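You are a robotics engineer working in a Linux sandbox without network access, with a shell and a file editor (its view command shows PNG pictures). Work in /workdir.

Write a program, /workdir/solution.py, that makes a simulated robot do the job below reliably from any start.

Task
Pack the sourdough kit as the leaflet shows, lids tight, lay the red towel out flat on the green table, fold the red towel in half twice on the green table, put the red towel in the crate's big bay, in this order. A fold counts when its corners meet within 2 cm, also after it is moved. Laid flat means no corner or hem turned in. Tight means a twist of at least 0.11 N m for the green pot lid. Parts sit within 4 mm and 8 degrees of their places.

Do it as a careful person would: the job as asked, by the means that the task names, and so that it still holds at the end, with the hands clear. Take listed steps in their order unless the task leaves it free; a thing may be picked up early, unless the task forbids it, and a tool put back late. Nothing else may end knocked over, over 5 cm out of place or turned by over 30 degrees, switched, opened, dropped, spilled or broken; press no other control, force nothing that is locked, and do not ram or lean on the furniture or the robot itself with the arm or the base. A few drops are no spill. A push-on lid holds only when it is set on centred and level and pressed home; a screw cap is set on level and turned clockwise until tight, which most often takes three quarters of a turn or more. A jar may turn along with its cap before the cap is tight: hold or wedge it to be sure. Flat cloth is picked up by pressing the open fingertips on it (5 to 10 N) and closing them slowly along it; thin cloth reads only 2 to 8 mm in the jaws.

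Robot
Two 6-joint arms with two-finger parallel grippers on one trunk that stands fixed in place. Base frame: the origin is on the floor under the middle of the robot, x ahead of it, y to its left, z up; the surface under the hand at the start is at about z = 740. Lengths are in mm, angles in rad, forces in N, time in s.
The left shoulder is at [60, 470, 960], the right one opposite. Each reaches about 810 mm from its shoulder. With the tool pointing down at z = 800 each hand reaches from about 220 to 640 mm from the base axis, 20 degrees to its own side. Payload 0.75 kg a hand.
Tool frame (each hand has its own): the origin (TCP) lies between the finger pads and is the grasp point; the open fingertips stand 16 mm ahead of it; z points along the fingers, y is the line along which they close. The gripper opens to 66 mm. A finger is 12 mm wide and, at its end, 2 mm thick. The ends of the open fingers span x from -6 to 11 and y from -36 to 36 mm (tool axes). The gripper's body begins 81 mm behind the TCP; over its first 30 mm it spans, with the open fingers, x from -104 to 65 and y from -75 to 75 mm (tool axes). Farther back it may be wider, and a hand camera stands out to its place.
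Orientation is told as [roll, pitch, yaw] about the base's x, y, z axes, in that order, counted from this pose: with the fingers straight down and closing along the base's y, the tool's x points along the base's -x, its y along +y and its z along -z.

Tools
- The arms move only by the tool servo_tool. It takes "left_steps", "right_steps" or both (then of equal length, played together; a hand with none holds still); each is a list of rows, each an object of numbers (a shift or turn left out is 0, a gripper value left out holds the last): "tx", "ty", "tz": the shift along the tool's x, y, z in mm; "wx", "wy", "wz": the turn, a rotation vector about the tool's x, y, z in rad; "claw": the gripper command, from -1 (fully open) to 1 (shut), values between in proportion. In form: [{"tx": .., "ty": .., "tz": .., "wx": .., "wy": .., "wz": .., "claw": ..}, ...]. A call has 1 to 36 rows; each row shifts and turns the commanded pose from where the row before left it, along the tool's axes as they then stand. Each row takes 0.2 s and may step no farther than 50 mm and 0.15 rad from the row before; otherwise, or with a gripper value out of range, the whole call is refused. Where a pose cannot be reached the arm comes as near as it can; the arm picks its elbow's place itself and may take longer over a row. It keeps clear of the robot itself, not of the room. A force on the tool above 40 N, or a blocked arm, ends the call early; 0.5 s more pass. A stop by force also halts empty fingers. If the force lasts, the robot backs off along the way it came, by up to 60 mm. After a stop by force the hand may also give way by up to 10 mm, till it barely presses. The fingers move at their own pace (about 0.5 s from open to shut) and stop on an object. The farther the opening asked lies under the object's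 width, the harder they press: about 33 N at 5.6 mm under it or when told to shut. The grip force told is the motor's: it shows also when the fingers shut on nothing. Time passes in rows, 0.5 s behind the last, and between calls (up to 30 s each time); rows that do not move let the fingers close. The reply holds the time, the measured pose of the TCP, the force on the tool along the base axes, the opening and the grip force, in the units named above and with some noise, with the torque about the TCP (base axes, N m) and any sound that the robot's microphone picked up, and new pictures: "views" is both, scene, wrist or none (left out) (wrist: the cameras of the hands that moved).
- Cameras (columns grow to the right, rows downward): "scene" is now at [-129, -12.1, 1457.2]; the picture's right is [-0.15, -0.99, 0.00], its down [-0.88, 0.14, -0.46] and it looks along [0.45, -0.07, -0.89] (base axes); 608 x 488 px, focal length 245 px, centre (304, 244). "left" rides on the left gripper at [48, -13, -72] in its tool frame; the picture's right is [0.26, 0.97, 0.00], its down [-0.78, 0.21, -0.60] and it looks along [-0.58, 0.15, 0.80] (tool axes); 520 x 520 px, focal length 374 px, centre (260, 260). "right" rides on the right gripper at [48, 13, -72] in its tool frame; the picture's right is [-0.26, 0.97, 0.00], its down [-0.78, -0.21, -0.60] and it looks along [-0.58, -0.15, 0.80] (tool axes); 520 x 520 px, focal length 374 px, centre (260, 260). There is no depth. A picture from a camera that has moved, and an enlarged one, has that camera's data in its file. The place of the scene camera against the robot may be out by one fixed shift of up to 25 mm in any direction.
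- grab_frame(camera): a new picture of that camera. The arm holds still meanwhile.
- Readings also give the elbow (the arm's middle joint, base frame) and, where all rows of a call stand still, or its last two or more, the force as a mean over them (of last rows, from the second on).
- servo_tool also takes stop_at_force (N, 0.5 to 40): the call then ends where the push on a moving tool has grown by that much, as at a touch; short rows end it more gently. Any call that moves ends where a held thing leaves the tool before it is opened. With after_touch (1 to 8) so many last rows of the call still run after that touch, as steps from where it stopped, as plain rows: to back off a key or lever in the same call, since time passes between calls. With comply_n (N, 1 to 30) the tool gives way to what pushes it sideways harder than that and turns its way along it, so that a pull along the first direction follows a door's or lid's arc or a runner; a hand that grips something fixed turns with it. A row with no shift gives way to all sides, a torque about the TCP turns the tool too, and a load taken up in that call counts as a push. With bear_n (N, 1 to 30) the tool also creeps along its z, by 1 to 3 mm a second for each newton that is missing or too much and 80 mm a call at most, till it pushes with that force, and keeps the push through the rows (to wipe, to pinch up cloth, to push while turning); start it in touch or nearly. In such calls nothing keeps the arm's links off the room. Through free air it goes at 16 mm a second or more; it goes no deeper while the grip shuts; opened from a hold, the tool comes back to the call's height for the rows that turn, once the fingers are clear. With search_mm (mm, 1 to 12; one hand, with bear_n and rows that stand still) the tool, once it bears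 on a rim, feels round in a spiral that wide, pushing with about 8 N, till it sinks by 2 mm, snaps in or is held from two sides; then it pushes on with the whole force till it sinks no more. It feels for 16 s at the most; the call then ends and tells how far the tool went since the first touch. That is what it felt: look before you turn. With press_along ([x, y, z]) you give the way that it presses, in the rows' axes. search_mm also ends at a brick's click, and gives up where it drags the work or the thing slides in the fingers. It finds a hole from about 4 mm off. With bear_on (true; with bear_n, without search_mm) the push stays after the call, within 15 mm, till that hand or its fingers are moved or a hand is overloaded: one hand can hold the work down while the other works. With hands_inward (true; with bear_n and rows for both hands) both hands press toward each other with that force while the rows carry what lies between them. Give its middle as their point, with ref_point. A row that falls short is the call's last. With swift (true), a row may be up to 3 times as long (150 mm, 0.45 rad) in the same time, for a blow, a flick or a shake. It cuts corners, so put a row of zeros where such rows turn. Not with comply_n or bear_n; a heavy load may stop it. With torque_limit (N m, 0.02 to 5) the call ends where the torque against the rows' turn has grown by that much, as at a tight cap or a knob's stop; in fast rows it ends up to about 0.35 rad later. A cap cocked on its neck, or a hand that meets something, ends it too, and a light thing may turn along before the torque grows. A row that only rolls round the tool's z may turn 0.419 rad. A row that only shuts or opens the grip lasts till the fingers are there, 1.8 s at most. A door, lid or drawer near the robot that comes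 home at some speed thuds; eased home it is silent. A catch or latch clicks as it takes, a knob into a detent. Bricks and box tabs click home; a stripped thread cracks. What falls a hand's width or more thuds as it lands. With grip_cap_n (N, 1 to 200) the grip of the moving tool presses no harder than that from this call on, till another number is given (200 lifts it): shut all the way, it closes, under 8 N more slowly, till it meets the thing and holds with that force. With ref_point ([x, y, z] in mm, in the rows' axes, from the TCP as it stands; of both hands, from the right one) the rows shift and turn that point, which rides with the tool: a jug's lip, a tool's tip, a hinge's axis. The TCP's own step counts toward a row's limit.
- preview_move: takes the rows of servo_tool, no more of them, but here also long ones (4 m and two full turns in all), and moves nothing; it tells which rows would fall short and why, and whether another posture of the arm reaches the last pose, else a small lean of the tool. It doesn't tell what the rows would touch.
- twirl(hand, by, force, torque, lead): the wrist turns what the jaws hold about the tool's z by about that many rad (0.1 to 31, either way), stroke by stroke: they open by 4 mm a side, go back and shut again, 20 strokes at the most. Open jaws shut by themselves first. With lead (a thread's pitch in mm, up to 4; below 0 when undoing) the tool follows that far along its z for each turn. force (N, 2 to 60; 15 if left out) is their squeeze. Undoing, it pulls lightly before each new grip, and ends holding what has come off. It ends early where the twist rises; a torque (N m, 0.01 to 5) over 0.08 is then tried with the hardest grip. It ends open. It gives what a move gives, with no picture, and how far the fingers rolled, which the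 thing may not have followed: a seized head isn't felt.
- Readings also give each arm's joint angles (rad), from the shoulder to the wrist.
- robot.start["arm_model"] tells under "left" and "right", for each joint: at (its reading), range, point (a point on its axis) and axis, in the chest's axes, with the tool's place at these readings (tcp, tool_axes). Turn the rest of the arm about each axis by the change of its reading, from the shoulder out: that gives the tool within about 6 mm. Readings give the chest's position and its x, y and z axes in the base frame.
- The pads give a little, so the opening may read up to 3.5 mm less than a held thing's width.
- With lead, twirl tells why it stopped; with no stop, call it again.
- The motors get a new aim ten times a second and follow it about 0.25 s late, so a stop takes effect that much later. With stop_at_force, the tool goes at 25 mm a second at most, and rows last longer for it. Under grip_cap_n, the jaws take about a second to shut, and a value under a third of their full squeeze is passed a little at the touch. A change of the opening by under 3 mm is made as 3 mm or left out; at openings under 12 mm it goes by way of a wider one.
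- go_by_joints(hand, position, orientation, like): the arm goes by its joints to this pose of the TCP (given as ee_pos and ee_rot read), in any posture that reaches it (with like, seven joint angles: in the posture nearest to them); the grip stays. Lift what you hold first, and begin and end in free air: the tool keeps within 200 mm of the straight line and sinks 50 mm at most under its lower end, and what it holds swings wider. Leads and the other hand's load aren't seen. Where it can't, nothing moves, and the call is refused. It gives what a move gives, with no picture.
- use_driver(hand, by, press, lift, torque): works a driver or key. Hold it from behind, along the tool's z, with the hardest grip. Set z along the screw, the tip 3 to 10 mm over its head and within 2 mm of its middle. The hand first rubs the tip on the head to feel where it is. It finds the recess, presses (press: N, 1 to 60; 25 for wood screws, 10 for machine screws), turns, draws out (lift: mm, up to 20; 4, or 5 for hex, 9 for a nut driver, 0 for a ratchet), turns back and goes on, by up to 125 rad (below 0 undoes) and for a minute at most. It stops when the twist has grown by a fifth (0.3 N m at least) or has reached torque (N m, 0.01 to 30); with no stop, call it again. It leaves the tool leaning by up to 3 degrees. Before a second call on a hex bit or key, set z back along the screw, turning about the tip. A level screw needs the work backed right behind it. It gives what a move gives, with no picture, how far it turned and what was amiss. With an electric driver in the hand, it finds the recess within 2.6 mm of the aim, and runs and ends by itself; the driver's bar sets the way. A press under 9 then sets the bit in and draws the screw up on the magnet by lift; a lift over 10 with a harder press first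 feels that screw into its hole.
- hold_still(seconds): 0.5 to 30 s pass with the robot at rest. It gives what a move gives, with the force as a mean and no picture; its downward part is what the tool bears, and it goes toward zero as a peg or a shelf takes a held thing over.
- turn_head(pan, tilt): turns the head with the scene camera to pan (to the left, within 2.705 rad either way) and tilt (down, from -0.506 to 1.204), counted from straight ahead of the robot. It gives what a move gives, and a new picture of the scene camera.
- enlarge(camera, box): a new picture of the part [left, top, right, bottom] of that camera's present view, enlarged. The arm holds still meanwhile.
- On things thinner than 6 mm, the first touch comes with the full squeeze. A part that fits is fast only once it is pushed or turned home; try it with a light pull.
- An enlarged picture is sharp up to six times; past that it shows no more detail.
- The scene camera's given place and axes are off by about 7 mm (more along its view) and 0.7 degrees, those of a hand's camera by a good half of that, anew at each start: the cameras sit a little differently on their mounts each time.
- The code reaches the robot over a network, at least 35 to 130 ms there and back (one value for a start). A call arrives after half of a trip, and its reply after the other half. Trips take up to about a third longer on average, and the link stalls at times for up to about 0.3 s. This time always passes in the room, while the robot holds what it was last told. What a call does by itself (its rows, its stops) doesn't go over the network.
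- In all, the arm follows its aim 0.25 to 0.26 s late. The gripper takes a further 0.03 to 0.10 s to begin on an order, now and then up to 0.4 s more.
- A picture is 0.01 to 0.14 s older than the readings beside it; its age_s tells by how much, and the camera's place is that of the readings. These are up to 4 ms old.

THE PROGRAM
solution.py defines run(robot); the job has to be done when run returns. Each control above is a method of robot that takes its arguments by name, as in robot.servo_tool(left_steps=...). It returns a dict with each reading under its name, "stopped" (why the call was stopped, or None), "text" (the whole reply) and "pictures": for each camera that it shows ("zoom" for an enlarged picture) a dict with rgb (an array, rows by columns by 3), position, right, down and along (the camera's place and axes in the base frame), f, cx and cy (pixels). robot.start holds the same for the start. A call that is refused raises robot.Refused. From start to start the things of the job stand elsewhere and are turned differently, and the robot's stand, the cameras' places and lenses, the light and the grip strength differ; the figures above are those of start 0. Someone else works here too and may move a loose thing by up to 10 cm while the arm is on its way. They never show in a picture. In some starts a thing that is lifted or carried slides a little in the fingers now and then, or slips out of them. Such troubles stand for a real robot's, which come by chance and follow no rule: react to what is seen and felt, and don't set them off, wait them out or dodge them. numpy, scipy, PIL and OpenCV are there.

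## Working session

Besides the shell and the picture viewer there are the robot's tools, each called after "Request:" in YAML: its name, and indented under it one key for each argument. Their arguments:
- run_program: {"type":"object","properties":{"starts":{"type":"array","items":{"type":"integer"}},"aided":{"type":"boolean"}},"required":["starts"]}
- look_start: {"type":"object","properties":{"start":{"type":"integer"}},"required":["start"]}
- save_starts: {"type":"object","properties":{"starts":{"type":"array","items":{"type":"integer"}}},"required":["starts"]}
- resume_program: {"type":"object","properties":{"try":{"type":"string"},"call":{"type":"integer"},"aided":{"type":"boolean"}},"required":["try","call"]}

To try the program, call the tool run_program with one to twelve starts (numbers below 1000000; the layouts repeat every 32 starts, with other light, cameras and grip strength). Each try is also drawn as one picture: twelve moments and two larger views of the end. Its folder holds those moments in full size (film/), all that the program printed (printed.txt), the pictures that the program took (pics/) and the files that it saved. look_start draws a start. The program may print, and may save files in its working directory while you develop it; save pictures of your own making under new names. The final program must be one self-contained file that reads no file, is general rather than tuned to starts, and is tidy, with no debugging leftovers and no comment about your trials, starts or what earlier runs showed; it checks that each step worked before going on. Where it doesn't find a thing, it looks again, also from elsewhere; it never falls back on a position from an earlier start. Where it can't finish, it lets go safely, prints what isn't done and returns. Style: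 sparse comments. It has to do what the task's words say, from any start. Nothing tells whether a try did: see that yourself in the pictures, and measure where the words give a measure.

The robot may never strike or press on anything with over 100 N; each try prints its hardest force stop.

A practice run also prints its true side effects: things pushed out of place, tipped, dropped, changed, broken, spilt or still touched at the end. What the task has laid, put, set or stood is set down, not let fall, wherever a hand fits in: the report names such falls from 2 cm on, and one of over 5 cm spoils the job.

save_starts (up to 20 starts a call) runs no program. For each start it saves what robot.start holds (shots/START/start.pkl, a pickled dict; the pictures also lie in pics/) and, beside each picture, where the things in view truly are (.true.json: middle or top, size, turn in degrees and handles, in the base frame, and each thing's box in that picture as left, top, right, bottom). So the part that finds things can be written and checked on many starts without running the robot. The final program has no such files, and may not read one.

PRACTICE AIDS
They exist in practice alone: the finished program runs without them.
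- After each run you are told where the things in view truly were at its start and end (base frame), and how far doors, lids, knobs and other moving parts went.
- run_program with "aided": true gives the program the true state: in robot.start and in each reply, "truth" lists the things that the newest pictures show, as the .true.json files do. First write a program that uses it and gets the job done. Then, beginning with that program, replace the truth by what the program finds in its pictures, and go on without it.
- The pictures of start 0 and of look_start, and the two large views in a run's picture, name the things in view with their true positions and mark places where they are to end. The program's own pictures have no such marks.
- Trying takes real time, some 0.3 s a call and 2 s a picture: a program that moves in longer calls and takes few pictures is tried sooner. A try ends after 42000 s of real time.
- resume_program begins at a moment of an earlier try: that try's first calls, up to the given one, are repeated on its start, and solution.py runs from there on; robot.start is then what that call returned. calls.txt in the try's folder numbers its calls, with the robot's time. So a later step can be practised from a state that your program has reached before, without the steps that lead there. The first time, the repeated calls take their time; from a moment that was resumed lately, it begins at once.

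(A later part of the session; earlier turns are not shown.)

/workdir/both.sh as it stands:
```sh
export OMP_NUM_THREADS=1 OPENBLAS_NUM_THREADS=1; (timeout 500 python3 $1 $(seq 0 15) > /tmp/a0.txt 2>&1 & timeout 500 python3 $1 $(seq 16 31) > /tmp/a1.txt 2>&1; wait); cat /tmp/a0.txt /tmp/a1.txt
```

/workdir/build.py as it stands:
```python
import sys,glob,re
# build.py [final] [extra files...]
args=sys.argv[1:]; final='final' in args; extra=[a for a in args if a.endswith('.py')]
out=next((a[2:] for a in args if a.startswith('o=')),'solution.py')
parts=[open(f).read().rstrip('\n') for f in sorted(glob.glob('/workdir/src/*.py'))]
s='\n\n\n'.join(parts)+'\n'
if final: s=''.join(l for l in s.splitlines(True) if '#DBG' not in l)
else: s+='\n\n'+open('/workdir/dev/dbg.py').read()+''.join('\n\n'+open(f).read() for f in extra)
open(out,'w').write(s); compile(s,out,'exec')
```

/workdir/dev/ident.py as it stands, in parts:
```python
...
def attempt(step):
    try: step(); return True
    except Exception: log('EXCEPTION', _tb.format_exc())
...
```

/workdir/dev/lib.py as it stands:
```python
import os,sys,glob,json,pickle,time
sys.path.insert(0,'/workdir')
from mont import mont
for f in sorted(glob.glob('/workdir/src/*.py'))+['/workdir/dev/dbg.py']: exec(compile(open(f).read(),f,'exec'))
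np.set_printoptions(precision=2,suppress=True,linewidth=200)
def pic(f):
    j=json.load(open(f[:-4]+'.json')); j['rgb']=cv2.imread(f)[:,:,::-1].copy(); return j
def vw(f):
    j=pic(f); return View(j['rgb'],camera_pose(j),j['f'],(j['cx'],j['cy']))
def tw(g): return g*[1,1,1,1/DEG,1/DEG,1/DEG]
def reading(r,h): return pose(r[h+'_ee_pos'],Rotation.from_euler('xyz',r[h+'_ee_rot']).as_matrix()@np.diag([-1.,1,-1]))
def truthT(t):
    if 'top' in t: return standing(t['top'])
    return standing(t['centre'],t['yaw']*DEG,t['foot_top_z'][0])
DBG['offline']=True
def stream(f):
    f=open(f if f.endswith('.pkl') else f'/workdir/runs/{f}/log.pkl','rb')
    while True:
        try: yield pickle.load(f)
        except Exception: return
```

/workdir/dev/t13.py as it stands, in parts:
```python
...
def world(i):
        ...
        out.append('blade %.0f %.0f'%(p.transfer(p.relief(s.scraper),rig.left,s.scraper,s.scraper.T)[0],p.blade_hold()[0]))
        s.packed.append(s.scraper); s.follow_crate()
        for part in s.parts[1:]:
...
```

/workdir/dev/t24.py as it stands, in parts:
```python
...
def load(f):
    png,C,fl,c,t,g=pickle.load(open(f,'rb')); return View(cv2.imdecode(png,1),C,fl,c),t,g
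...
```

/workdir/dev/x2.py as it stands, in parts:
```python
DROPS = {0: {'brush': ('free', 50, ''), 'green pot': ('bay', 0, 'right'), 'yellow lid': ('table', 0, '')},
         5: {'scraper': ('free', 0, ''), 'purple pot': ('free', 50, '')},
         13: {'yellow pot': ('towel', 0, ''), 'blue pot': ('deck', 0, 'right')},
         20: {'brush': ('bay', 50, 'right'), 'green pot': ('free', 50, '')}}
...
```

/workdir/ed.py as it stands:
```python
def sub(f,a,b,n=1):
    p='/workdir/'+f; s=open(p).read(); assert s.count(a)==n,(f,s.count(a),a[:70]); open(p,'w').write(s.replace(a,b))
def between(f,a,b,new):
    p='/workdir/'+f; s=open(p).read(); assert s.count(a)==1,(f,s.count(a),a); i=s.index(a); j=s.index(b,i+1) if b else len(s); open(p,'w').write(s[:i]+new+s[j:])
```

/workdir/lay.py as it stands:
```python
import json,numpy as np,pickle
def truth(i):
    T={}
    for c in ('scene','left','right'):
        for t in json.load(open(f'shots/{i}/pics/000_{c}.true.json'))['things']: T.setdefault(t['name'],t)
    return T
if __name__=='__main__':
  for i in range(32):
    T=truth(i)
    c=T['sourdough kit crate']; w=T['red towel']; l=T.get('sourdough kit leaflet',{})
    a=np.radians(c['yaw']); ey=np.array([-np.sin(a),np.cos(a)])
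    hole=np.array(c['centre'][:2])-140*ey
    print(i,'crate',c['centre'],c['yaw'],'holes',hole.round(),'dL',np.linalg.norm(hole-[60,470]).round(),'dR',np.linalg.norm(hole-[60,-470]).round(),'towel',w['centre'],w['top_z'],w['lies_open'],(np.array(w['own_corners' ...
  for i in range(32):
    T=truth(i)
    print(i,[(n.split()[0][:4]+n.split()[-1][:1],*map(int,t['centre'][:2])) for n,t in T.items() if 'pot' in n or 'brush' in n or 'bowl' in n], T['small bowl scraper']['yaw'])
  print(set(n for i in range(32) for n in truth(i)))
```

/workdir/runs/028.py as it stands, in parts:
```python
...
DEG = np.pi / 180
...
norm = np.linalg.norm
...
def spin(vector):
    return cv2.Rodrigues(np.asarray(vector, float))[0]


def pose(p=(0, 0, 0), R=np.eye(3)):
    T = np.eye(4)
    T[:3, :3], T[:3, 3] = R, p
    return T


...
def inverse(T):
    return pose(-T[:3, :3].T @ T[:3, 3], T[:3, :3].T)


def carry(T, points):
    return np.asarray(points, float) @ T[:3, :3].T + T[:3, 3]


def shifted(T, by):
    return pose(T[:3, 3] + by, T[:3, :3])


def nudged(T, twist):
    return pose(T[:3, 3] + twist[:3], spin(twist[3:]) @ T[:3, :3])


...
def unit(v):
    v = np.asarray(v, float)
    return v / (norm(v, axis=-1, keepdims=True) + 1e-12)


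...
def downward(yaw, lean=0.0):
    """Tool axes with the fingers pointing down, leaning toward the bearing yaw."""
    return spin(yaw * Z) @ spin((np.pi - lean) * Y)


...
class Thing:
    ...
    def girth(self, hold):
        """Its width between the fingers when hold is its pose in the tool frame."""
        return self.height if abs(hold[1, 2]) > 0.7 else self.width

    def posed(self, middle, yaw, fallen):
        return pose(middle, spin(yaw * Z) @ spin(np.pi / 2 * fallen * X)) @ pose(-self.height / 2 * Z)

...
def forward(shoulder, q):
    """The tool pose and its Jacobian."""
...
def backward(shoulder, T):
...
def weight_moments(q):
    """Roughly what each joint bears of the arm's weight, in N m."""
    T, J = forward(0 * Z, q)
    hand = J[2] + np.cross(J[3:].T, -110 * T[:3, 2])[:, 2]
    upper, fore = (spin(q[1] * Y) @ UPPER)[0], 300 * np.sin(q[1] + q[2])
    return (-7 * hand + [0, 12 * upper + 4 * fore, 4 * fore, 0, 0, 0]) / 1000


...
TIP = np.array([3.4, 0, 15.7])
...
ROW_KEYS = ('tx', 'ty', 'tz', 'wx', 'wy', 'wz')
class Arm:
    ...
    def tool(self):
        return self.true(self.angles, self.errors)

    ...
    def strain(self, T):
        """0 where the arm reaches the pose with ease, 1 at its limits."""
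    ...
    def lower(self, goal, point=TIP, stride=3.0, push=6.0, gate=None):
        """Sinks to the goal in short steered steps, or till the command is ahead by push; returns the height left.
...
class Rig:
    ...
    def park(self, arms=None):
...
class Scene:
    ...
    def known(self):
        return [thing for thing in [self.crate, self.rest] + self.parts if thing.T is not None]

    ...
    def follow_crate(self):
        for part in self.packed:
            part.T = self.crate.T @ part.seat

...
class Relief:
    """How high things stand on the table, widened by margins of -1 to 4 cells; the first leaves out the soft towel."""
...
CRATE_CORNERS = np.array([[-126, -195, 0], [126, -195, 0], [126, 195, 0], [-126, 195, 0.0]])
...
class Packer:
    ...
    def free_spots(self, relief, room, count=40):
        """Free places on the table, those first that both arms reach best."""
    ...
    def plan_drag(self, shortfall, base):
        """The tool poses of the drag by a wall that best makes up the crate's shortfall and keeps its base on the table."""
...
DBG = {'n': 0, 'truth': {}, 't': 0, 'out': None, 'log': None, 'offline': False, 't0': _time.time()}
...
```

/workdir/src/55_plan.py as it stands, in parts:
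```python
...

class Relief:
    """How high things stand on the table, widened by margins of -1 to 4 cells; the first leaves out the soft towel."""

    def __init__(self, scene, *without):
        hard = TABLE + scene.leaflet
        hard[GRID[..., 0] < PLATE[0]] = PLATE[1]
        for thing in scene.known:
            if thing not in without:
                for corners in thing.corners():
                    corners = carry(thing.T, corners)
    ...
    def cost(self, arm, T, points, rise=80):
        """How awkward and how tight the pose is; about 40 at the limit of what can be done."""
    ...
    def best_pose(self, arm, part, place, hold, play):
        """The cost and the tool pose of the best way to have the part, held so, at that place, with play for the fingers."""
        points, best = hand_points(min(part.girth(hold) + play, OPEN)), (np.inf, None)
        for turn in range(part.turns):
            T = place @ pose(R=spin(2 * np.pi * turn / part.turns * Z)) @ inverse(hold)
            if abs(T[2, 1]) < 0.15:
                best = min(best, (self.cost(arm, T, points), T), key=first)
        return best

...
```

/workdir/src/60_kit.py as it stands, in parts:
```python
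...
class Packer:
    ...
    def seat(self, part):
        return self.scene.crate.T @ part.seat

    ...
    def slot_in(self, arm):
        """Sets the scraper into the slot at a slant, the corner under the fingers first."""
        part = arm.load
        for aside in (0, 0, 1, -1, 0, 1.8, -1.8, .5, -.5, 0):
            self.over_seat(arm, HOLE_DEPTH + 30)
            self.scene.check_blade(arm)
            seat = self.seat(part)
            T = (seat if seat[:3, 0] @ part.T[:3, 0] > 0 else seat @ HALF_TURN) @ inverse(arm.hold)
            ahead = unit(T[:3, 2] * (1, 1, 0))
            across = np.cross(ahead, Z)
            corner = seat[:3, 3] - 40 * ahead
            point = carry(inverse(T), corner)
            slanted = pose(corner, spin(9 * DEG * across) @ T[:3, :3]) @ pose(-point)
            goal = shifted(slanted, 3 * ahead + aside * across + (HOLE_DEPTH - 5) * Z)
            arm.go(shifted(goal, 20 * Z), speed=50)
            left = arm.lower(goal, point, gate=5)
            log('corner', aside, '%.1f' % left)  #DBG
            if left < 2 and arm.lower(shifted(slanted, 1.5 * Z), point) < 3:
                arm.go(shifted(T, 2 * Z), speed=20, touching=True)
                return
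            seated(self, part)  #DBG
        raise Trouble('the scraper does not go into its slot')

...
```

```bash
cd /workdir && export OMP_NUM_THREADS=1 OPENBLAS_NUM_THREADS=1 && cat > dev/kmock.py <<'EOF'
# kinematic kit mock: catches Python errors and strain
__name__='x'; exec(open('/workdir/dev/t13.py').read()); exec(open('/workdir/dev/ident.py').read()); exec(open('/workdir/dev/x2.py').read())
class K:
    class Refused(Exception): pass
    def __init__(s,rig,scene): s.rig,s.scene=rig,scene; s.cmd={a.side:a.command.copy() for a in rig.arms}; s.w={'left':66.,'right':66.}; s.t=0; s.n=0; s.true={}
    def servo_tool(s,left_steps=(),right_steps=(),**k):
        assert 0<max(len(left_steps),len(right_steps))<=36
        r={'stopped':None,'heard':'snap'}; hard={}
        for a,rows in zip(s.rig.arms,(left_steps,right_steps)):
            h=a.side
            for row in list(rows)+[{}]:
                s.cmd[h]=s.cmd[h]@nudged(pose(),np.array([row.get(x,0) for x in ROW_KEYS],float))
                q=backward(a.shoulder,s.cmd[h]); q=q+2.9*weight_moments(q)/1000; T=forward(a.shoulder,q)[0]; hard[h]=max(hard.get(h,0),a.strain(T))
                if 'claw' in row:
                    g=[p.girth(inverse(T)@p.T) for p in s.scene.known[1:] if norm(p.middle-carry(T,TIP))<50 and s.w[h]>p.girth(inverse(T)@p.T)-1]
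                    s.w[h]=max([(1-row['claw'])*33]+g[-1:])
            s.n+=len(rows)>0 and list(rows[0])==['wz']
            r.update({h+'_ee_pos':T[:3,3],h+'_ee_rot':Rotation.from_matrix(T[:3,:3]@downward(0).T).as_euler('xyz'),h+'_grip_width':s.w[h],h+'_ft_force':[0,0,0],h+'_ft_torque':[0,0,.4*(s.n>22)]})
        s.t+=.6+.2*max(len(left_steps),len(right_steps)); r['time_s']=s.t
        if max(hard.values())>.9: print('   STRAIN',hard)
        return r
_record=lambda *a:None
def log(*a):
    if not a[0].startswith((' ','taking','took','corner','inserted')): print(*a)
for i in map(int,sys.argv[1:]):
    rig,s,p=world(i); rig.robot=K(rig,s); DBG['drops']=dict(DROPS.get(i,{})); print('=====',i)
    def survey(*a):
        rig.park()
        for part in s.parts:
            if part.T is None:
                at=next(p.free_spots(Relief(s),60))[:3,3] if DROPS[i][part.name][0]!='bay' else carry(s.crate.T,[0,20,5]); fallen=part.height>20; part.T=part.posed(at+(part.width if fallen else part.height)/2*Z,i,fallen)
    def sight(arm,*a):
        if arm.load: arm.load.T=arm.tool@arm.hold
        return collections.defaultdict(lambda:1)
    s.survey,s.sight,s.check_blade=survey,sight,sight
    def drag(sf,base=.9*CRATE_CORNERS,old=p.drag_crate):
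        path=p.plan_drag(sf,base); old(sf,base); s.crate.T=path[-1]@inverse(path[0])@s.crate.T; s.follow_crate()
    p.drag_crate=drag
    attempt(p.pack); attempt(p.set_rest_aside); attempt(p.push_crate_aside); attempt(p.put_rest_back); print('time',rig.robot.t)
EOF
(timeout 300 python3 dev/kmock.py 0 11 > /tmp/m0.txt 2>&1 &  timeout 300 python3 dev/kmock.py 5 20 > /tmp/m1.txt 2>&1; wait); cat /tmp/m0.txt /tmp/m1.txt | cut -c1-170
```

```text
===== 0
TROUBLE an arm is held up
put scraper [-0.43 -0.56 -2.39]
handover [-0.21 -0.12 -0.32] 0 0
DONE scraper
hop brush [403. 417. 740.] left lean 0 to [300.  88. 740.] cost 49
TROUBLE an arm is held up
put brush [-0.48 -0.31 -2.5 ]
hop brush [428. 120. 740.] left lean 20 to [ 316. -120.  740.] cost 55
put brush [-3.99  4.38 -2.96]
hop brush [ 316. -120.  740.] right lean 0 to None cost 0
TROUBLE an arm is held up
put brush [ 0.37 -0.33 -2.49]
hop brush [ 380. -168.  740.] right lean 0 to None cost 0
TROUBLE an arm is held up
put brush [ 0.37 -0.33 -2.49]
hop brush [ 380. -168.  740.] right lean 0 to None cost 0
TROUBLE an arm is held up
put brush [ 0.37 -0.33 -2.49]
hop brush [ 380. -168.  740.] right lean 0 to None cost 0
TROUBLE an arm is held up
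put brush [ 0.37 -0.33 -2.49]
hop brush [ 380. -168.  740.] right lean 0 to None cost 0
TROUBLE an arm is held up
put brush [ 0.37 -0.33 -2.49]
hop brush [ 380. -168.  740.] right lean 0 to None cost 0
TROUBLE an arm is held up
put brush [ 0.37 -0.33 -2.49]
hop brush [ 380. -168.  740.] right lean 0 to None cost 0
TROUBLE an arm is held up
put brush [ 0.37 -0.33 -2.49]
hop brush [ 380. -168.  740.] right lean 0 to None cost 0
TROUBLE an arm is held up
put brush [ 0.37 -0.33 -2.49]
hop brush [ 380. -168.  740.] right lean 0 to None cost 0
TROUBLE an arm is held up
put brush [ 0.37 -0.33 -2.49]
hop brush [ 380. -168.  740.] right lean 0 to None cost 0
TROUBLE an arm is held up
put brush [ 0.37 -0.33 -2.49]
hop brush [ 380. -168.  740.] right lean 0 to None cost 0
TROUBLE an arm is held up
put brush [ 0.37 -0.33 -2.49]
hop brush [ 380. -168.  740.] right lean 0 to None cost 0
TROUBLE an arm is held up
put brush [ 0.37 -0.33 -2.49]
hop brush [ 380. -168.  740.] right lean 0 to None cost 0
TROUBLE an arm is held up
put brush [ 0.37 -0.33 -2.49]
hop brush [ 380. -168.  740.] right lean 0 to None cost 0
TROUBLE an arm is held up
put brush [ 0.37 -0.33 -2.49]
hop brush [ 380. -168.  740.] right lean 0 to None cost 0
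TROUBLE an arm is held up
put brush [ 0.37 -0.33 -2.49]
hop brush [ 380. -168.  740.] right lean 0 to None cost 0
TROUBLE an arm is held up
put brush [ 0.37 -0.33 -2.49]
hop brush [ 380. -168.  740.] right lean 0 to None cost 0
TROUBLE an arm is held up
put brush [ 0.37 -0.33 -2.49]
hop brush [ 380. -168.  740.] right lean 0 to None cost 0
TROUBLE an arm is held up
put brush [ 0.37 -0.33 -2.49]
hop brush [ 380. -168.  740.] right lean 0 to None cost 0
TROUBLE an arm is held up
put brush [ 0.37 -0.33 -2.49]
hop brush [ 380. -168.  740.] right lean 0 to None cost 0
TROUBLE an arm is held up
put brush [ 0.37 -0.33 -2.49]
hop brush [ 380. -168.  740.] right lean 0 to None cost 0
TROUBLE an arm is held up
put brush [ 0.37 -0.33 -2.49]
hop brush [ 380. -168.  740.] right lean 0 to None cost 0
TROUBLE an arm is held up
put brush [ 0.37 -0.33 -2.49]
hop brush [ 380. -168.  740.] right lean 0 to None cost 0
TROUBLE an arm is held up
put brush [ 0.37 -0.33 -2.49]
hop brush [ 380. -168.  740.] right lean 0 to None cost 0
TROUBLE an arm is held up
put brush [ 0.37 -0.33 -2.49]
hop brush [ 380. -168.  740.] right lean 0 to None cost 0
TROUBLE an arm is held up
put brush [ 0.37 -0.33 -2.49]
hop brush [ 380. -168.  740.] right lean 0 to None cost 0
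TROUBLE an arm is held up
put brush [ 0.37 -0.33 -2.49]
hop brush [ 380. -168.  740.] right lean 0 to None cost 0
TROUBLE an arm is held up
put brush [ 0.37 -0.33 -2.49]
EXCEPTION Traceback (most recent call last):
  File "<string>", line 12, in attempt
  File "/workdir/src/60_kit.py", line 507, in pack
    raise Trouble('not packed: ' + ', '.join(part.name for part in scene.parts if part not in scene.packed))
x.Trouble: not packed: brush, green pot, yellow pot, purple pot, blue pot, green lid, yellow lid, purple lid, blue lid

put scraper rest [ 0.15 -0.11 -2.49]
drag [ 449.29 -466.34  777.7 ] [ -30.24 -176.32    0.      0.      0.     18.59] 552.0697262720836 481.8251781916999 crate to [ 515.84 -561.21  740.  ]
drawn [ 3.19 -5.39  2.52] 0.0 [0, 0, 0]
drag [ 608.82 -476.84  777.7 ] [-173.13  144.75    0.     -0.     -0.     38.85] 481.8251781916999 321.7475635953598 crate to [ 416.2  -456.12  740.  ]
drawn [-0.63  4.08 11.73] 0.0 [0, 0, 0]
drag [ 391.91 -580.27  777.7 ] [210.21  80.24   0.    -0.    -0.    38.24] 321.7475635953598 175.37645507670555 crate to [ 544.35 -387.49  740.  ]
drawn [ 8.7   2.86 -0.76] 0.0 [0, 0, 0]
drag [ 444.41 -309.94  777.7 ] [-112.42 -194.91    0.      0.     -0.     38.21] 175.37645507670555 25.24030081446096 crate to [ 458.49 -503.97  740.  ]
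drawn [ 0.74 -4.74  7.15] 0.0 [0, 0, 0]
put scraper rest [ 0.19 -0.09 -2.48]
time 1170.7999999999938
===== 11
drag [ 607.88 -340.44  777.7 ] [-225.35   -0.18    0.      0.     -0.    -18.03] 204.72926442556746 59.12806278280434 crate to [ 508.22 -326.38  740.  ]
drawn [-2.49  2.13 11.46] 0.0 [0, 0, 0]
drag [ 421.54 -454.1   777.7 ] [-112.86   42.      0.     -0.      0.    -20.49] 59.12806278280434 0 crate to [ 434.59 -322.79  740.  ]
drawn [-1.9   3.43  5.85] 0.0 [0, 0, 0]
TROUBLE an arm is held up
put scraper [-0.4  -0.46 -2.61]
TROUBLE an arm is held up
put scraper [-0.4  -0.46 -2.61]
TROUBLE an arm is held up
put scraper [-0.4  -0.46 -2.61]
TROUBLE an arm is held up
put scraper [-0.4  -0.46 -2.61]
TROUBLE an arm is held up
put scraper [-0.4  -0.46 -2.61]
TROUBLE an arm is held up
put scraper [-0.4  -0.46 -2.61]
TROUBLE an arm is held up
put scraper [-0.4  -0.46 -2.61]
TROUBLE an arm is held up
put scraper [-0.4  -0.46 -2.61]
TROUBLE an arm is held up
put scraper [-0.4  -0.46 -2.61]
TROUBLE an arm is held up
put scraper [-0.4  -0.46 -2.61]
TROUBLE an arm is held up
put scraper [-0.4  -0.46 -2.61]
TROUBLE an arm is held up
put scraper [-0.4  -0.46 -2.61]
TROUBLE an arm is held up
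put scraper [-0.4  -0.46 -2.61]
TROUBLE an arm is held up
put scraper [-0.4  -0.46 -2.61]
TROUBLE an arm is held up
put scraper [-0.4  -0.46 -2.61]
TROUBLE an arm is held up
put scraper [-0.4  -0.46 -2.61]
TROUBLE an arm is held up
put scraper [-0.4  -0.46 -2.61]
TROUBLE an arm is held up
put scraper [-0.4  -0.46 -2.61]
TROUBLE an arm is held up
put scraper [-0.4  -0.46 -2.61]
TROUBLE an arm is held up
put scraper [-0.4  -0.46 -2.61]
TROUBLE an arm is held up
put scraper [-0.4  -0.46 -2.61]
TROUBLE an arm is held up
put scraper [-0.4  -0.46 -2.61]
TROUBLE an arm is held up
put scraper [-0.4  -0.46 -2.61]
TROUBLE an arm is held up
put scraper [-0.4  -0.46 -2.61]
TROUBLE an arm is held up
put scraper [-0.4  -0.46 -2.61]
TROUBLE an arm is held up
put scraper [-0.4  -0.46 -2.61]
TROUBLE an arm is held up
put scraper [-0.4  -0.46 -2.61]
TROUBLE an arm is held up
put scraper [-0.4  -0.46 -2.61]
EXCEPTION Traceback (most recent call last):
  File "<string>", line 12, in attempt
  File "/workdir/src/60_kit.py", line 507, in pack
    raise Trouble('not packed: ' + ', '.join(part.name for part in scene.parts if part not in scene.packed))
x.Trouble: not packed: scraper, brush, green pot, yellow pot, purple pot, blue pot, green lid, yellow lid, purple lid, blue lid

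put scraper rest [-0.08  0.17 -2.5 ]
drag [ 308.82 -406.9   777.7 ] [ 171.96 -142.9     0.      0.     -0.     38.66] 710.2781078409757 561.442047219078 crate to [ 526.44 -405.56  740.  ]
drawn [ 7.8  -3.48 -0.3 ] 0.0 [0, 0, 0]
drag [ 635.39 -344.85  777.7 ] [-115.11  192.3     0.      0.     -0.     38.79] 561.442047219078 430.22730899998413 crate to [ 473.4  -268.12  740.  ]
drawn [0.76 5.97 7.18] 0.0 [0, 0, 0]
drag [ 416.81 -381.27  777.7 ] [ 112.6  -193.33    0.      0.     -0.     21.19] 430.22730899998413 326.3706803647039 crate to [ 541.27 -448.65  740.  ]
drawn [ 6.08 -4.47  0.78] 0.0 [0, 0, 0]
drag [ 617.83 -314.61  777.7 ] [-184.68   65.9     0.      0.      0.     34.29] 326.3706803647039 183.41366322901968 crate to [ 445.42 -402.58  740.  ]
drawn [-1.64  2.85 13.01] 0.0 [0, 0, 0]
drag [ 506.59 -513.31  777.7 ] [139.46  52.47   0.     0.     0.    21.96] 183.41366322901968 99.57828497578694 crate to [ 547.91 -381.01  740.  ]
drawn [7.68 4.59 0.19] 0.0 [0, 0, 0]
   STRAIN {'left': 0, 'right': np.float64(0.9334249324103212)}
   STRAIN {'left': 0, 'right': np.float64(1.0732204076380243)}
drag [ 447.62 -305.48  777.7 ] [-103.47  -87.24    0.      0.      0.     23.11] 99.57828497578694 12.323642079660363 crate to [ 466.04 -422.82  740.  ]
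drawn [-0.05 -4.2   7.43] 0.0 [0, 0, 0]
put scraper rest [ 0.1   0.07 -2.48]
time 1839.199999999996
===== 5
drag [ 568.43 -366.9   777.7 ] [45.96 38.51  0.   -0.    0.   -1.19] 31.78084410731242 0 crate to [ 521.38 -451.59  740.  ]
drawn [6.58 6.55 2.39] 0.0 [0, 0, 0]
TROUBLE an arm is held up
put scraper [-0.24 -0.35 -2.43]
handover [-0.22 -0.12 -0.32] 0 0
DONE scraper
hop brush [544. 327. 740.] left lean 0 to [268.  -8. 740.] cost 36
put brush [-0.63  0.49 -2.53]
hop brush [268.  -8. 740.] right lean 0 to None cost 1
DONE brush
hop green pot [485.  62. 740.] left lean 10 to [300.  -8. 740.] cost 42
TROUBLE an arm is held up
put green pot [-3.9   5.73 -2.64]
hop green pot [300.  -8. 740.] right lean 0 to None cost 0
DONE green pot
hop yellow pot [ 667. -205.  740.] right lean 27 to None cost 30
DONE yellow pot
hop purple pot [453. -22. 740.] right lean 10 to None cost 11
DROP purple pot free tilt 23
TROUBLE the purple pot slipped out of the fingers
hop purple pot [387.97  -0.91 761.1 ] left lean 54 to [364.  -8. 740.] cost 79
   STRAIN {'left': np.float64(0.9001143913051862), 'right': 0}
put purple pot [-0.51  0.24 -2.52]
hop purple pot [364.  -8. 740.] right lean 0 to None cost 0
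DONE purple pot
hop blue pot [280.  84. 740.] right lean 10 to None cost 15
DONE blue pot
hop green lid [266. 176. 740.] left lean 0 to [284.  40. 740.] cost 44
put green lid [ 0.03  0.04 -2.5 ]
hop green lid [284.  40. 740.] right lean 0 to None cost 2
TROUBLE an arm is held up
hop green lid [284.  40. 740.] right lean 0 to None cost 2
DONE green lid
hop yellow lid [447. 311. 740.] left lean 0 to [300.   8. 740.] cost 36
TROUBLE an arm is held up
put yellow lid [-1.27  0.12 -2.56]
hop yellow lid [444.  72. 740.] right lean 27 to None cost 28
DONE yellow lid
hop purple lid [353. 354. 740.] left lean 0 to [300.  -8. 740.] cost 35
put purple lid [ 0.1   0.1  -1.45]
hop purple lid [300.  -8. 740.] right lean 0 to None cost 0
DONE purple lid
hop blue lid [382. 122. 740.] right lean 27 to None cost 35
DONE blue lid
put scraper rest [ 0.02 -0.3  -2.49]
drag [ 614.39 -328.4   777.7 ] [-170.54   61.07    0.     -0.     -0.     31.24] 325.9686910036666 202.3029150025568 crate to [ 428.21 -420.89  740.  ]
drawn [-1.57  2.74 12.83] 0.0 [0, 0, 0]
drag [ 468.44 -540.83  777.7 ] [178.75   1.38   0.     0.    -0.    22.92] 202.3029150025568 115.47065931438846 crate to [ 563.44 -444.65  740.  ]
   STRAIN {'left': 0, 'right': np.float64(0.9012896564479689)}
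drawn [ 8.08  2.63 -0.71] 0.0 [0, 0, 0]
   STRAIN {'left': 0, 'right': np.float64(0.9709953595014839)}
   STRAIN {'left': 0, 'right': np.float64(0.9709953595014839)}
   STRAIN {'left': 0, 'right': np.float64(0.9709953595014839)}
   STRAIN {'left': 0, 'right': np.float64(1.0506143953511013)}
   STRAIN {'left': 0, 'right': np.float64(1.0910638185998351)}
drag [ 556.27 -244.55  777.7 ] [-169.86  -63.51    0.      0.     -0.     29.86] 115.47065931438846 7.329473222380843 crate to [ 492.24 -478.04  740.  ]
drawn [-1.56 -0.6  11.16] 0.0 [0, 0, 0]
put scraper rest [-0.51  0.82 -2.53]
time 823.9999999999969
===== 20
drag [ 465.88 -351.36  777.7 ] [-141.14  -51.09    0.     -0.      0.     11.68] 135.0658171778232 0 crate to [ 445.6  -433.25  740.  ]
drawn [-1.55 -1.58  7.24] 0.0 [0, 0, 0]
TROUBLE an arm is held up
put scraper [-0.37 -0.57 -2.41]
handover [-0.21 -0.12 -0.32] 0 0
   STRAIN {'left': 0, 'right': np.float64(0.9793161078842161)}
   STRAIN {'left': 0, 'right': np.float64(0.9393678785434485)}
   STRAIN {'left': 0, 'right': np.float64(0.9227680101727678)}
   STRAIN {'left': 0, 'right': np.float64(0.9522041661047834)}
   STRAIN {'left': 0, 'right': np.float64(0.9894974415079987)}
   STRAIN {'left': 0, 'right': np.float64(1.030668353178514)}
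   STRAIN {'left': 0, 'right': np.float64(1.0741600078372155)}
   STRAIN {'left': 0, 'right': np.float64(1.1193585844805505)}
   STRAIN {'left': 0, 'right': np.float64(1.1563781639534925)}
   STRAIN {'left': 0, 'right': np.float64(1.276009190439188)}
   STRAIN {'left': 0, 'right': np.float64(1.3546549645212917)}
   STRAIN {'left': 0, 'right': np.float64(1.4169855015579245)}
   STRAIN {'left': 0, 'right': np.float64(1.463639418114834)}
DONE scraper
hop brush [470. 446. 740.] left lean 0 to [300.  56. 740.] cost 43
TROUBLE an arm is held up
put brush [-0.36 -0.31 -2.5 ]
hop brush [508. 184. 740.] left lean 0 to [300.  56. 740.] cost 43
TROUBLE an arm is held up
hop brush [304.36  49.65 768.8 ] right lean 10 to None cost 7
DROP brush bay tilt 13
TROUBLE the brush slipped out of the fingers
hop brush [ 413.58 -440.84  764.  ] right lean 54 to [ 300. -184.  740.] cost 81
put brush [-0.08 -0.14 -2.5 ]
hop brush [ 300. -184.  740.] right lean 0 to None cost 0
TROUBLE an arm is held up
put brush [ 0.14 -0.53 -2.5 ]
hop brush [ 540. -200.  740.] right lean 0 to None cost 0
TROUBLE an arm is held up
put brush [ 0.14 -0.49 -2.5 ]
hop brush [ 508. -200.  740.] right lean 0 to None cost 0
TROUBLE an arm is held up
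put brush [ 0.14 -0.49 -2.5 ]
hop brush [ 508. -200.  740.] right lean 0 to None cost 0
TROUBLE an arm is held up
put brush [ 0.14 -0.49 -2.5 ]
hop brush [ 508. -200.  740.] right lean 0 to None cost 0
TROUBLE an arm is held up
put brush [ 0.14 -0.49 -2.5 ]
hop brush [ 508. -200.  740.] right lean 0 to None cost 0
TROUBLE an arm is held up
put brush [ 0.14 -0.49 -2.5 ]
hop brush [ 508. -200.  740.] right lean 0 to None cost 0
TROUBLE an arm is held up
put brush [ 0.14 -0.49 -2.5 ]
hop brush [ 508. -200.  740.] right lean 0 to None cost 0
TROUBLE an arm is held up
put brush [ 0.14 -0.49 -2.5 ]
hop brush [ 508. -200.  740.] right lean 0 to None cost 0
TROUBLE an arm is held up
put brush [ 0.14 -0.49 -2.5 ]
hop brush [ 508. -200.  740.] right lean 0 to None cost 0
TROUBLE an arm is held up
put brush [ 0.14 -0.49 -2.5 ]
hop brush [ 508. -200.  740.] right lean 0 to None cost 0
TROUBLE an arm is held up
put brush [ 0.14 -0.49 -2.5 ]
hop brush [ 508. -200.  740.] right lean 0 to None cost 0
TROUBLE an arm is held up
put brush [ 0.14 -0.49 -2.5 ]
hop brush [ 508. -200.  740.] right lean 0 to None cost 0
TROUBLE an arm is held up
put brush [ 0.14 -0.49 -2.5 ]
hop brush [ 508. -200.  740.] right lean 0 to None cost 0
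TROUBLE an arm is held up
put brush [ 0.14 -0.49 -2.5 ]
hop brush [ 508. -200.  740.] right lean 0 to None cost 0
TROUBLE an arm is held up
put brush [ 0.14 -0.49 -2.5 ]
hop brush [ 508. -200.  740.] right lean 0 to None cost 0
TROUBLE an arm is held up
put brush [ 0.14 -0.49 -2.5 ]
hop brush [ 508. -200.  740.] right lean 0 to None cost 0
TROUBLE an arm is held up
put brush [ 0.14 -0.49 -2.5 ]
hop brush [ 508. -200.  740.] right lean 0 to None cost 0
TROUBLE an arm is held up
put brush [ 0.14 -0.49 -2.5 ]
hop brush [ 508. -200.  740.] right lean 0 to None cost 0
TROUBLE an arm is held up
put brush [ 0.14 -0.49 -2.5 ]
hop brush [ 508. -200.  740.] right lean 0 to None cost 0
TROUBLE an arm is held up
put brush [ 0.14 -0.49 -2.5 ]
hop brush [ 508. -200.  740.] right lean 0 to None cost 0
TROUBLE an arm is held up
put brush [ 0.14 -0.49 -2.5 ]
hop brush [ 508. -200.  740.] right lean 0 to None cost 0
TROUBLE an arm is held up
put brush [ 0.14 -0.49 -2.5 ]
hop brush [ 508. -200.  740.] right lean 0 to None cost 0
TROUBLE an arm is held up
put brush [ 0.14 -0.49 -2.5 ]
hop brush [ 508. -200.  740.] right lean 0 to None cost 0
TROUBLE an arm is held up
put brush [ 0.14 -0.49 -2.5 ]
EXCEPTION Traceback (most recent call last):
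  File "<string>", line 12, in attempt
  File "/workdir/src/60_kit.py", line 507, in pack
    raise Trouble('not packed: ' + ', '.join(part.name for part in scene.parts if part not in scene.packed))
x.Trouble: not packed: brush, green pot, yellow pot, purple pot, blue pot, green lid, yellow lid, purple lid, blue lid

put scraper rest [ 0.34 -0.24 -2.48]
drag [ 572.23 -450.    777.7 ] [ -33.83 -192.09    0.     -0.     -0.    -29.82] 524.7285650888203 410.26536872291564 crate to [ 436.86 -564.6   740.  ]
TROUBLE an arm is held up
drag [ 572.23 -450.    777.7 ] [ -33.83 -192.09    0.     -0.     -0.    -29.82] 524.7285650888203 410.26536872291564 crate to [ 436.86 -564.6   740.  ]
drawn [ 2.55 -7.57  3.53] 0.0 [0, 0, 0]
drag [ 292.06 -520.74  777.7 ] [115.4  191.98   0.    -0.    -0.   -39.3 ] 410.26536872291564 247.23082186622304 crate to [ 491.74 -454.41  740.  ]
drawn [7.   5.   0.16] 0.0 [0, 0, 0]
drag [ 342.48 -327.13  777.7 ] [212.6   73.2    0.    -0.     0.   -35.57] 247.23082186622304 119.16745371199913 crate to [ 602.45 -444.29  740.  ]
drawn [ 8.68  2.14 -1.33] 0.0 [0, 0, 0]
drag [ 554.15 -562.54  777.7 ] [-210.24   -0.19    0.     -0.      0.    -23.71] 119.16745371199913 21.594782970052204 crate to [ 435.68 -473.88  740.  ]
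TROUBLE an arm is held up
drag [ 554.15 -562.54  777.7 ] [-210.24   -0.19    0.     -0.      0.    -23.71] 119.16745371199913 21.594782970052204 crate to [ 435.68 -473.88  740.  ]
drawn [-2.36 -1.87  9.33] 0.0 [0, 0, 0]
put scraper rest [-0.72  0.52 -2.53]
time 1215.1999999999964
```

```bash
cd /workdir && export OMP_NUM_THREADS=1 OPENBLAS_NUM_THREADS=1 && python3 - <<'EOF'
from ed import *
sub('dev/kmock.py',"q=q+2.9*weight_moments(q)/1000; T=forward(a.shoulder,q)[0]","w=weight_moments(q); q=q+2.9*w/1000; fr=np.array([4,3.6+1.15*abs(w[1]),7,2.2,1.8,5])/1000; s.q[h]=np.clip(s.q.get(h,q),q-fr,q+fr); T=forward(a.shoulder,s.q[h])[0]")
sub('dev/kmock.py',"s.true={}","s.q={}")
sub('dev/kmock.py',"if max(hard.values())>.9: print('   STRAIN',hard)","if max(hard.values())>.95: print('   STRAIN %.2f'%max(hard.values()),[f.name for f in _tb.extract_stack()[2:-2]][1:5])")
sub('dev/kmock.py',"'corner','inserted'","'corner','inserted','put','hop','DONE','dra'")
EOF
(timeout 300 python3 dev/kmock.py 0 11 31 > /tmp/m0.txt 2>&1 &  timeout 300 python3 dev/kmock.py 5 20 13 > /tmp/m1.txt 2>&1; wait); cat /tmp/m0.txt /tmp/m1.txt | cut -c1-130 | uniq | head -60
```

```text
===== 0
handover [-0.   -0.   -0.01] 0 0
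DROP brush free tilt 44
TROUBLE the brush slipped out of the fingers
DROP green pot bay tilt 0
TROUBLE the green pot slipped out of the fingers
DROP yellow lid table tilt 0
TROUBLE the yellow lid slipped out of the fingers
time 857.399999999996
===== 11
handover [-0.   -0.   -0.01] 0 0
   STRAIN 1.09 ['place_crate', 'survey', 'park', 'follow']
time 921.5999999999951
===== 31
handover [-0.   -0.   -0.01] 0 0
   STRAIN 1.36 ['advance', 'slot_in', 'go', 'go']
   STRAIN 1.35 ['advance', 'slot_in', 'lower', 'nudge']
   STRAIN 1.33 ['advance', 'slot_in', 'lower', 'nudge']
   STRAIN 1.31 ['advance', 'slot_in', 'lower', 'nudge']
   STRAIN 1.32 ['advance', 'slot_in', 'lower', 'nudge']
   STRAIN 1.37 ['advance', 'slot_in', 'lower', 'nudge']
   STRAIN 1.42 ['advance', 'slot_in', 'lower', 'nudge']
   STRAIN 1.47 ['advance', 'slot_in', 'lower', 'nudge']
   STRAIN 1.63 ['advance', 'slot_in', 'lower', 'nudge']
   STRAIN 1.70 ['advance', 'slot_in', 'lower', 'nudge']
   STRAIN 1.78 ['advance', 'slot_in', 'lower', 'nudge']
   STRAIN 1.00 ['advance', 'slot_in', 'lower', 'nudge']
   STRAIN 1.32 ['advance', 'slot_in', 'go', 'go']
time 739.1999999999972
===== 5
DROP scraper free tilt 70
TROUBLE the scraper slipped out of the fingers
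handover [-0. -0. -0.] 0.02385272227719088 0
DROP purple pot free tilt 22
TROUBLE the purple pot slipped out of the fingers
   STRAIN 1.09 ['place_crate', 'survey', 'park', 'follow']
time 758.9999999999969
===== 20
handover [-0.   -0.   -0.01] 0 0
   STRAIN 0.96 ['advance', 'slot_in', 'go', 'go']
   STRAIN 0.95 ['advance', 'slot_in', 'lower', 'nudge']
   STRAIN 1.00 ['advance', 'slot_in', 'lower', 'nudge']
   STRAIN 1.06 ['advance', 'slot_in', 'lower', 'nudge']
   STRAIN 1.11 ['advance', 'slot_in', 'lower', 'nudge']
   STRAIN 1.16 ['advance', 'slot_in', 'lower', 'nudge']
   STRAIN 1.21 ['advance', 'slot_in', 'lower', 'nudge']
   STRAIN 1.26 ['advance', 'slot_in', 'lower', 'nudge']
   STRAIN 1.39 ['advance', 'slot_in', 'lower', 'nudge']
   STRAIN 1.46 ['advance', 'slot_in', 'lower', 'nudge']
   STRAIN 1.53 ['advance', 'slot_in', 'lower', 'nudge']
   STRAIN 1.59 ['advance', 'slot_in', 'lower', 'nudge']
   STRAIN 1.16 ['advance', 'slot_in', 'go', 'go']
DROP brush bay tilt 12
TROUBLE the brush slipped out of the fingers
DROP green pot free tilt 26
TROUBLE the green pot slipped out of the fingers
time 861.7999999999964
===== 13
handover [-0.   -0.   -0.01] 0 0
   STRAIN 1.49 ['advance', 'slot_in', 'go', 'go']
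```

```bash
cd /workdir && export OMP_NUM_THREADS=1 OPENBLAS_NUM_THREADS=1 && sed "s/\[f.name for f in _tb.extract_stack()\[2:-2\]\]\[1:5\])/s.q['right'],T[:3,3],wrist(T)-a.shoulder,180-tilt(T)\/DEG)/; s/attempt(p.pack); .*/s.parts=s.parts[:1]; attempt(p.pack)/; s/>.95/>.3/" dev/kmock.py > /tmp/k2.py && python3 /tmp/k2.py 31 | tail -24 | cut -c1-170
```

```text
===== 31
   STRAIN 0.46 [-0.58 -0.26  2.05 -0.    1.35 -0.58] [ 289.81 -620.17 1000.26] [ 229.79 -149.86  239.96] 0.08866646589513039
   STRAIN 0.46 [-0.58 -0.26  2.05 -0.    1.35 -0.58] [ 289.81 -620.17 1000.26] [ 229.79 -149.86  239.96] 0.08866646589513039
   STRAIN 0.36 [-0.58 -0.26  2.05 -0.    1.35 -0.58] [ 289.81 -620.17 1000.26] [ 229.79 -149.86  239.96] 0.08866646589513039
handover [-0.   -0.   -0.01] 0 0
   STRAIN 0.58 [0.01 0.97 0.85 0.15 1.96 0.24] [ 512.26 -438.73  846.69] [572.03   3.59  44.07] 37.99504308615238
   STRAIN 1.36 [-0.    1.22  0.48  0.21  2.24  0.28] [ 517.5  -439.99  831.37] [599.81  -2.84   7.56] 47.002542881548635
   STRAIN 1.35 [-0.    1.23  0.48  0.21  2.24  0.28] [ 517.31 -439.92  829.23] [599.84  -2.84   5.19] 47.0950393762175
   STRAIN 1.33 [-0.    1.23  0.48  0.21  2.23  0.28] [ 517.31 -439.82  826.17] [599.86  -2.86   2.07] 47.116426409650586
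   STRAIN 1.31 [-0.    1.24  0.48  0.21  2.23  0.28] [ 517.2  -439.73  823.01] [599.86  -2.9   -1.23] 47.173378299997864
   STRAIN 1.32 [-0.    1.24  0.47  0.21  2.22  0.28] [ 517.36 -439.69  820.01] [599.96  -2.96  -4.21] 47.16204900536869
   STRAIN 1.37 [-0.01  1.25  0.47  0.21  2.22  0.28] [ 517.47 -439.79  817.02] [600.02  -3.03  -7.14] 47.13754541286136
   STRAIN 1.42 [-0.01  1.26  0.47  0.2   2.22  0.28] [ 517.51 -439.86  814.02] [600.03  -3.06 -10.09] 47.12104853751126
   STRAIN 1.47 [-0.01  1.26  0.47  0.2   2.21  0.28] [ 517.53 -439.86  811.02] [600.02  -3.07 -13.06] 47.110226000370545
   STRAIN 1.63 [-0.01  1.28  0.44  0.2   2.21  0.28] [ 519.63 -440.11  807.49] [601.05  -3.29 -15.48] 46.66993345190494
   STRAIN 1.70 [-0.01  1.29  0.44  0.2   2.21  0.28] [ 519.53 -440.37  804.81] [601.19  -3.38 -18.36] 46.75085941476186
   STRAIN 1.78 [-0.01  1.3   0.43  0.2   2.21  0.28] [ 519.68 -440.43  801.98] [601.39  -3.42 -21.23] 46.76634515612329
   STRAIN 1.00 [-0.01  1.3   0.42  0.2   2.21  0.28] [ 519.95 -440.43  799.4 ] [601.55  -3.43 -23.7 ] 46.72260201134935
   STRAIN 1.32 [0.01 1.05 0.87 0.15 1.88 0.23] [ 512.19 -438.76  800.63] [572.     3.58  -2.01] 38.00297642863907
   STRAIN 0.76 [-0.58 -0.26  2.05  0.    1.35 -0.58] [ 290.03 -619.59 1000.1 ] [ 229.97 -149.99  239.8 ] 0.11623790511578136
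```

```bash
cd /workdir && export OMP_NUM_THREADS=1 OPENBLAS_NUM_THREADS=1 && python3 - <<'EOF'
from ed import *
sub('src/55_plan.py','''class Relief:
''','''def slanted(T, point):
    """The pose leant a little more about that point of the tool."""
    return pose(carry(T, point), spin(9 * DEG * unit(np.cross(T[:3, 2], Z))) @ T[:3, :3]) @ pose(-point)


class Relief:
''')
sub('src/55_plan.py','''                best = min(best, (self.cost(arm, T, points), T), key=first)
''','''                cramped = 0 if part.is_round else 100 * max(arm.strain(slanted(T, TIP)) - 0.85, 0)
                best = min(best, (self.cost(arm, T, points) + cramped, T), key=first)
''')
sub('src/60_kit.py','''            slanted = pose(corner, spin(9 * DEG * across) @ T[:3, :3]) @ pose(-point)
            goal = shifted(slanted, 3''','''            goal = shifted(slanted(T, point), 3''')
sub('src/60_kit.py','''arm.lower(shifted(slanted, 1.5 * Z), point)''','''arm.lower(shifted(slanted(T, point), 1.5 * Z), point)''')
sub('src/60_kit.py','''            corner = seat[:3, 3] - 40 * ahead
            point = carry(inverse(T), corner)
''','''            point = carry(inverse(T), seat[:3, 3] - 40 * ahead)
''')
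EOF
sed "s/^        s.packed.append(s.scraper); s.follow_crate()/        raise Trouble('')/" dev/t13.py > /tmp/t13b.py; bash both.sh /tmp/t13b.py | sed 's/TROUBLE.*//' | paste -sd'|'; python3 /tmp/k2.py 31 20 13 | cut -c1-70 | awk '{printf "%s ", $2}'
```

```text
0 blade 1 23 |1 blade 2 2 |2 blade 2 4 |3 [53>0] blade 0 4 |4 [85>0] blade 2 1 |5 [32>0] blade 3 2 |6 blade 1 2 |7 [82>0] blade 2 2 |8 [147>5] blade 1 5 |9 [79>0] blade 1 2 |10 [128>16] blade 1 10 |11 [205>59] [59>0] blade 3 4 |12 blade 3 1 |13 [59>0] blade 1 1 |14 [122>0] blade 2 2 |15 [149>0] blade 4 3 |16 [63>0] blade 2 4 |17 blade 4 2 |18 [53>0] blade 2 2 |19 blade 1 11 |20 [135>0] blade 1 4 |21 [74>0] blade 1 3 |22 [54>0] blade 5 5 |23 blade 2 1 |24 blade 2 2 |25 [58>1] blade 2 5 |26 blade 2 2 |27 blade 2 5 |28 blade 1 2 |29 [58>0] blade 2 11 |30 blade 1 4 |31 blade 0 16 
31 0.46 0.46 0.36 [-0. 0.74 0.66 0.62 0.62 0.74 0.71 20 [-0. 13 [-0. 0.36 0.79 0.78 0.77 0.75 0.73 0.72 0.73 0.73 0.82 0.89 0.95 1.00 0.67 0.41 
```

```bash
cd /workdir && python3 build.py dev/ident.py dev/x2.py && cp solution.py runs/028.py
```

```text
(no output)
```

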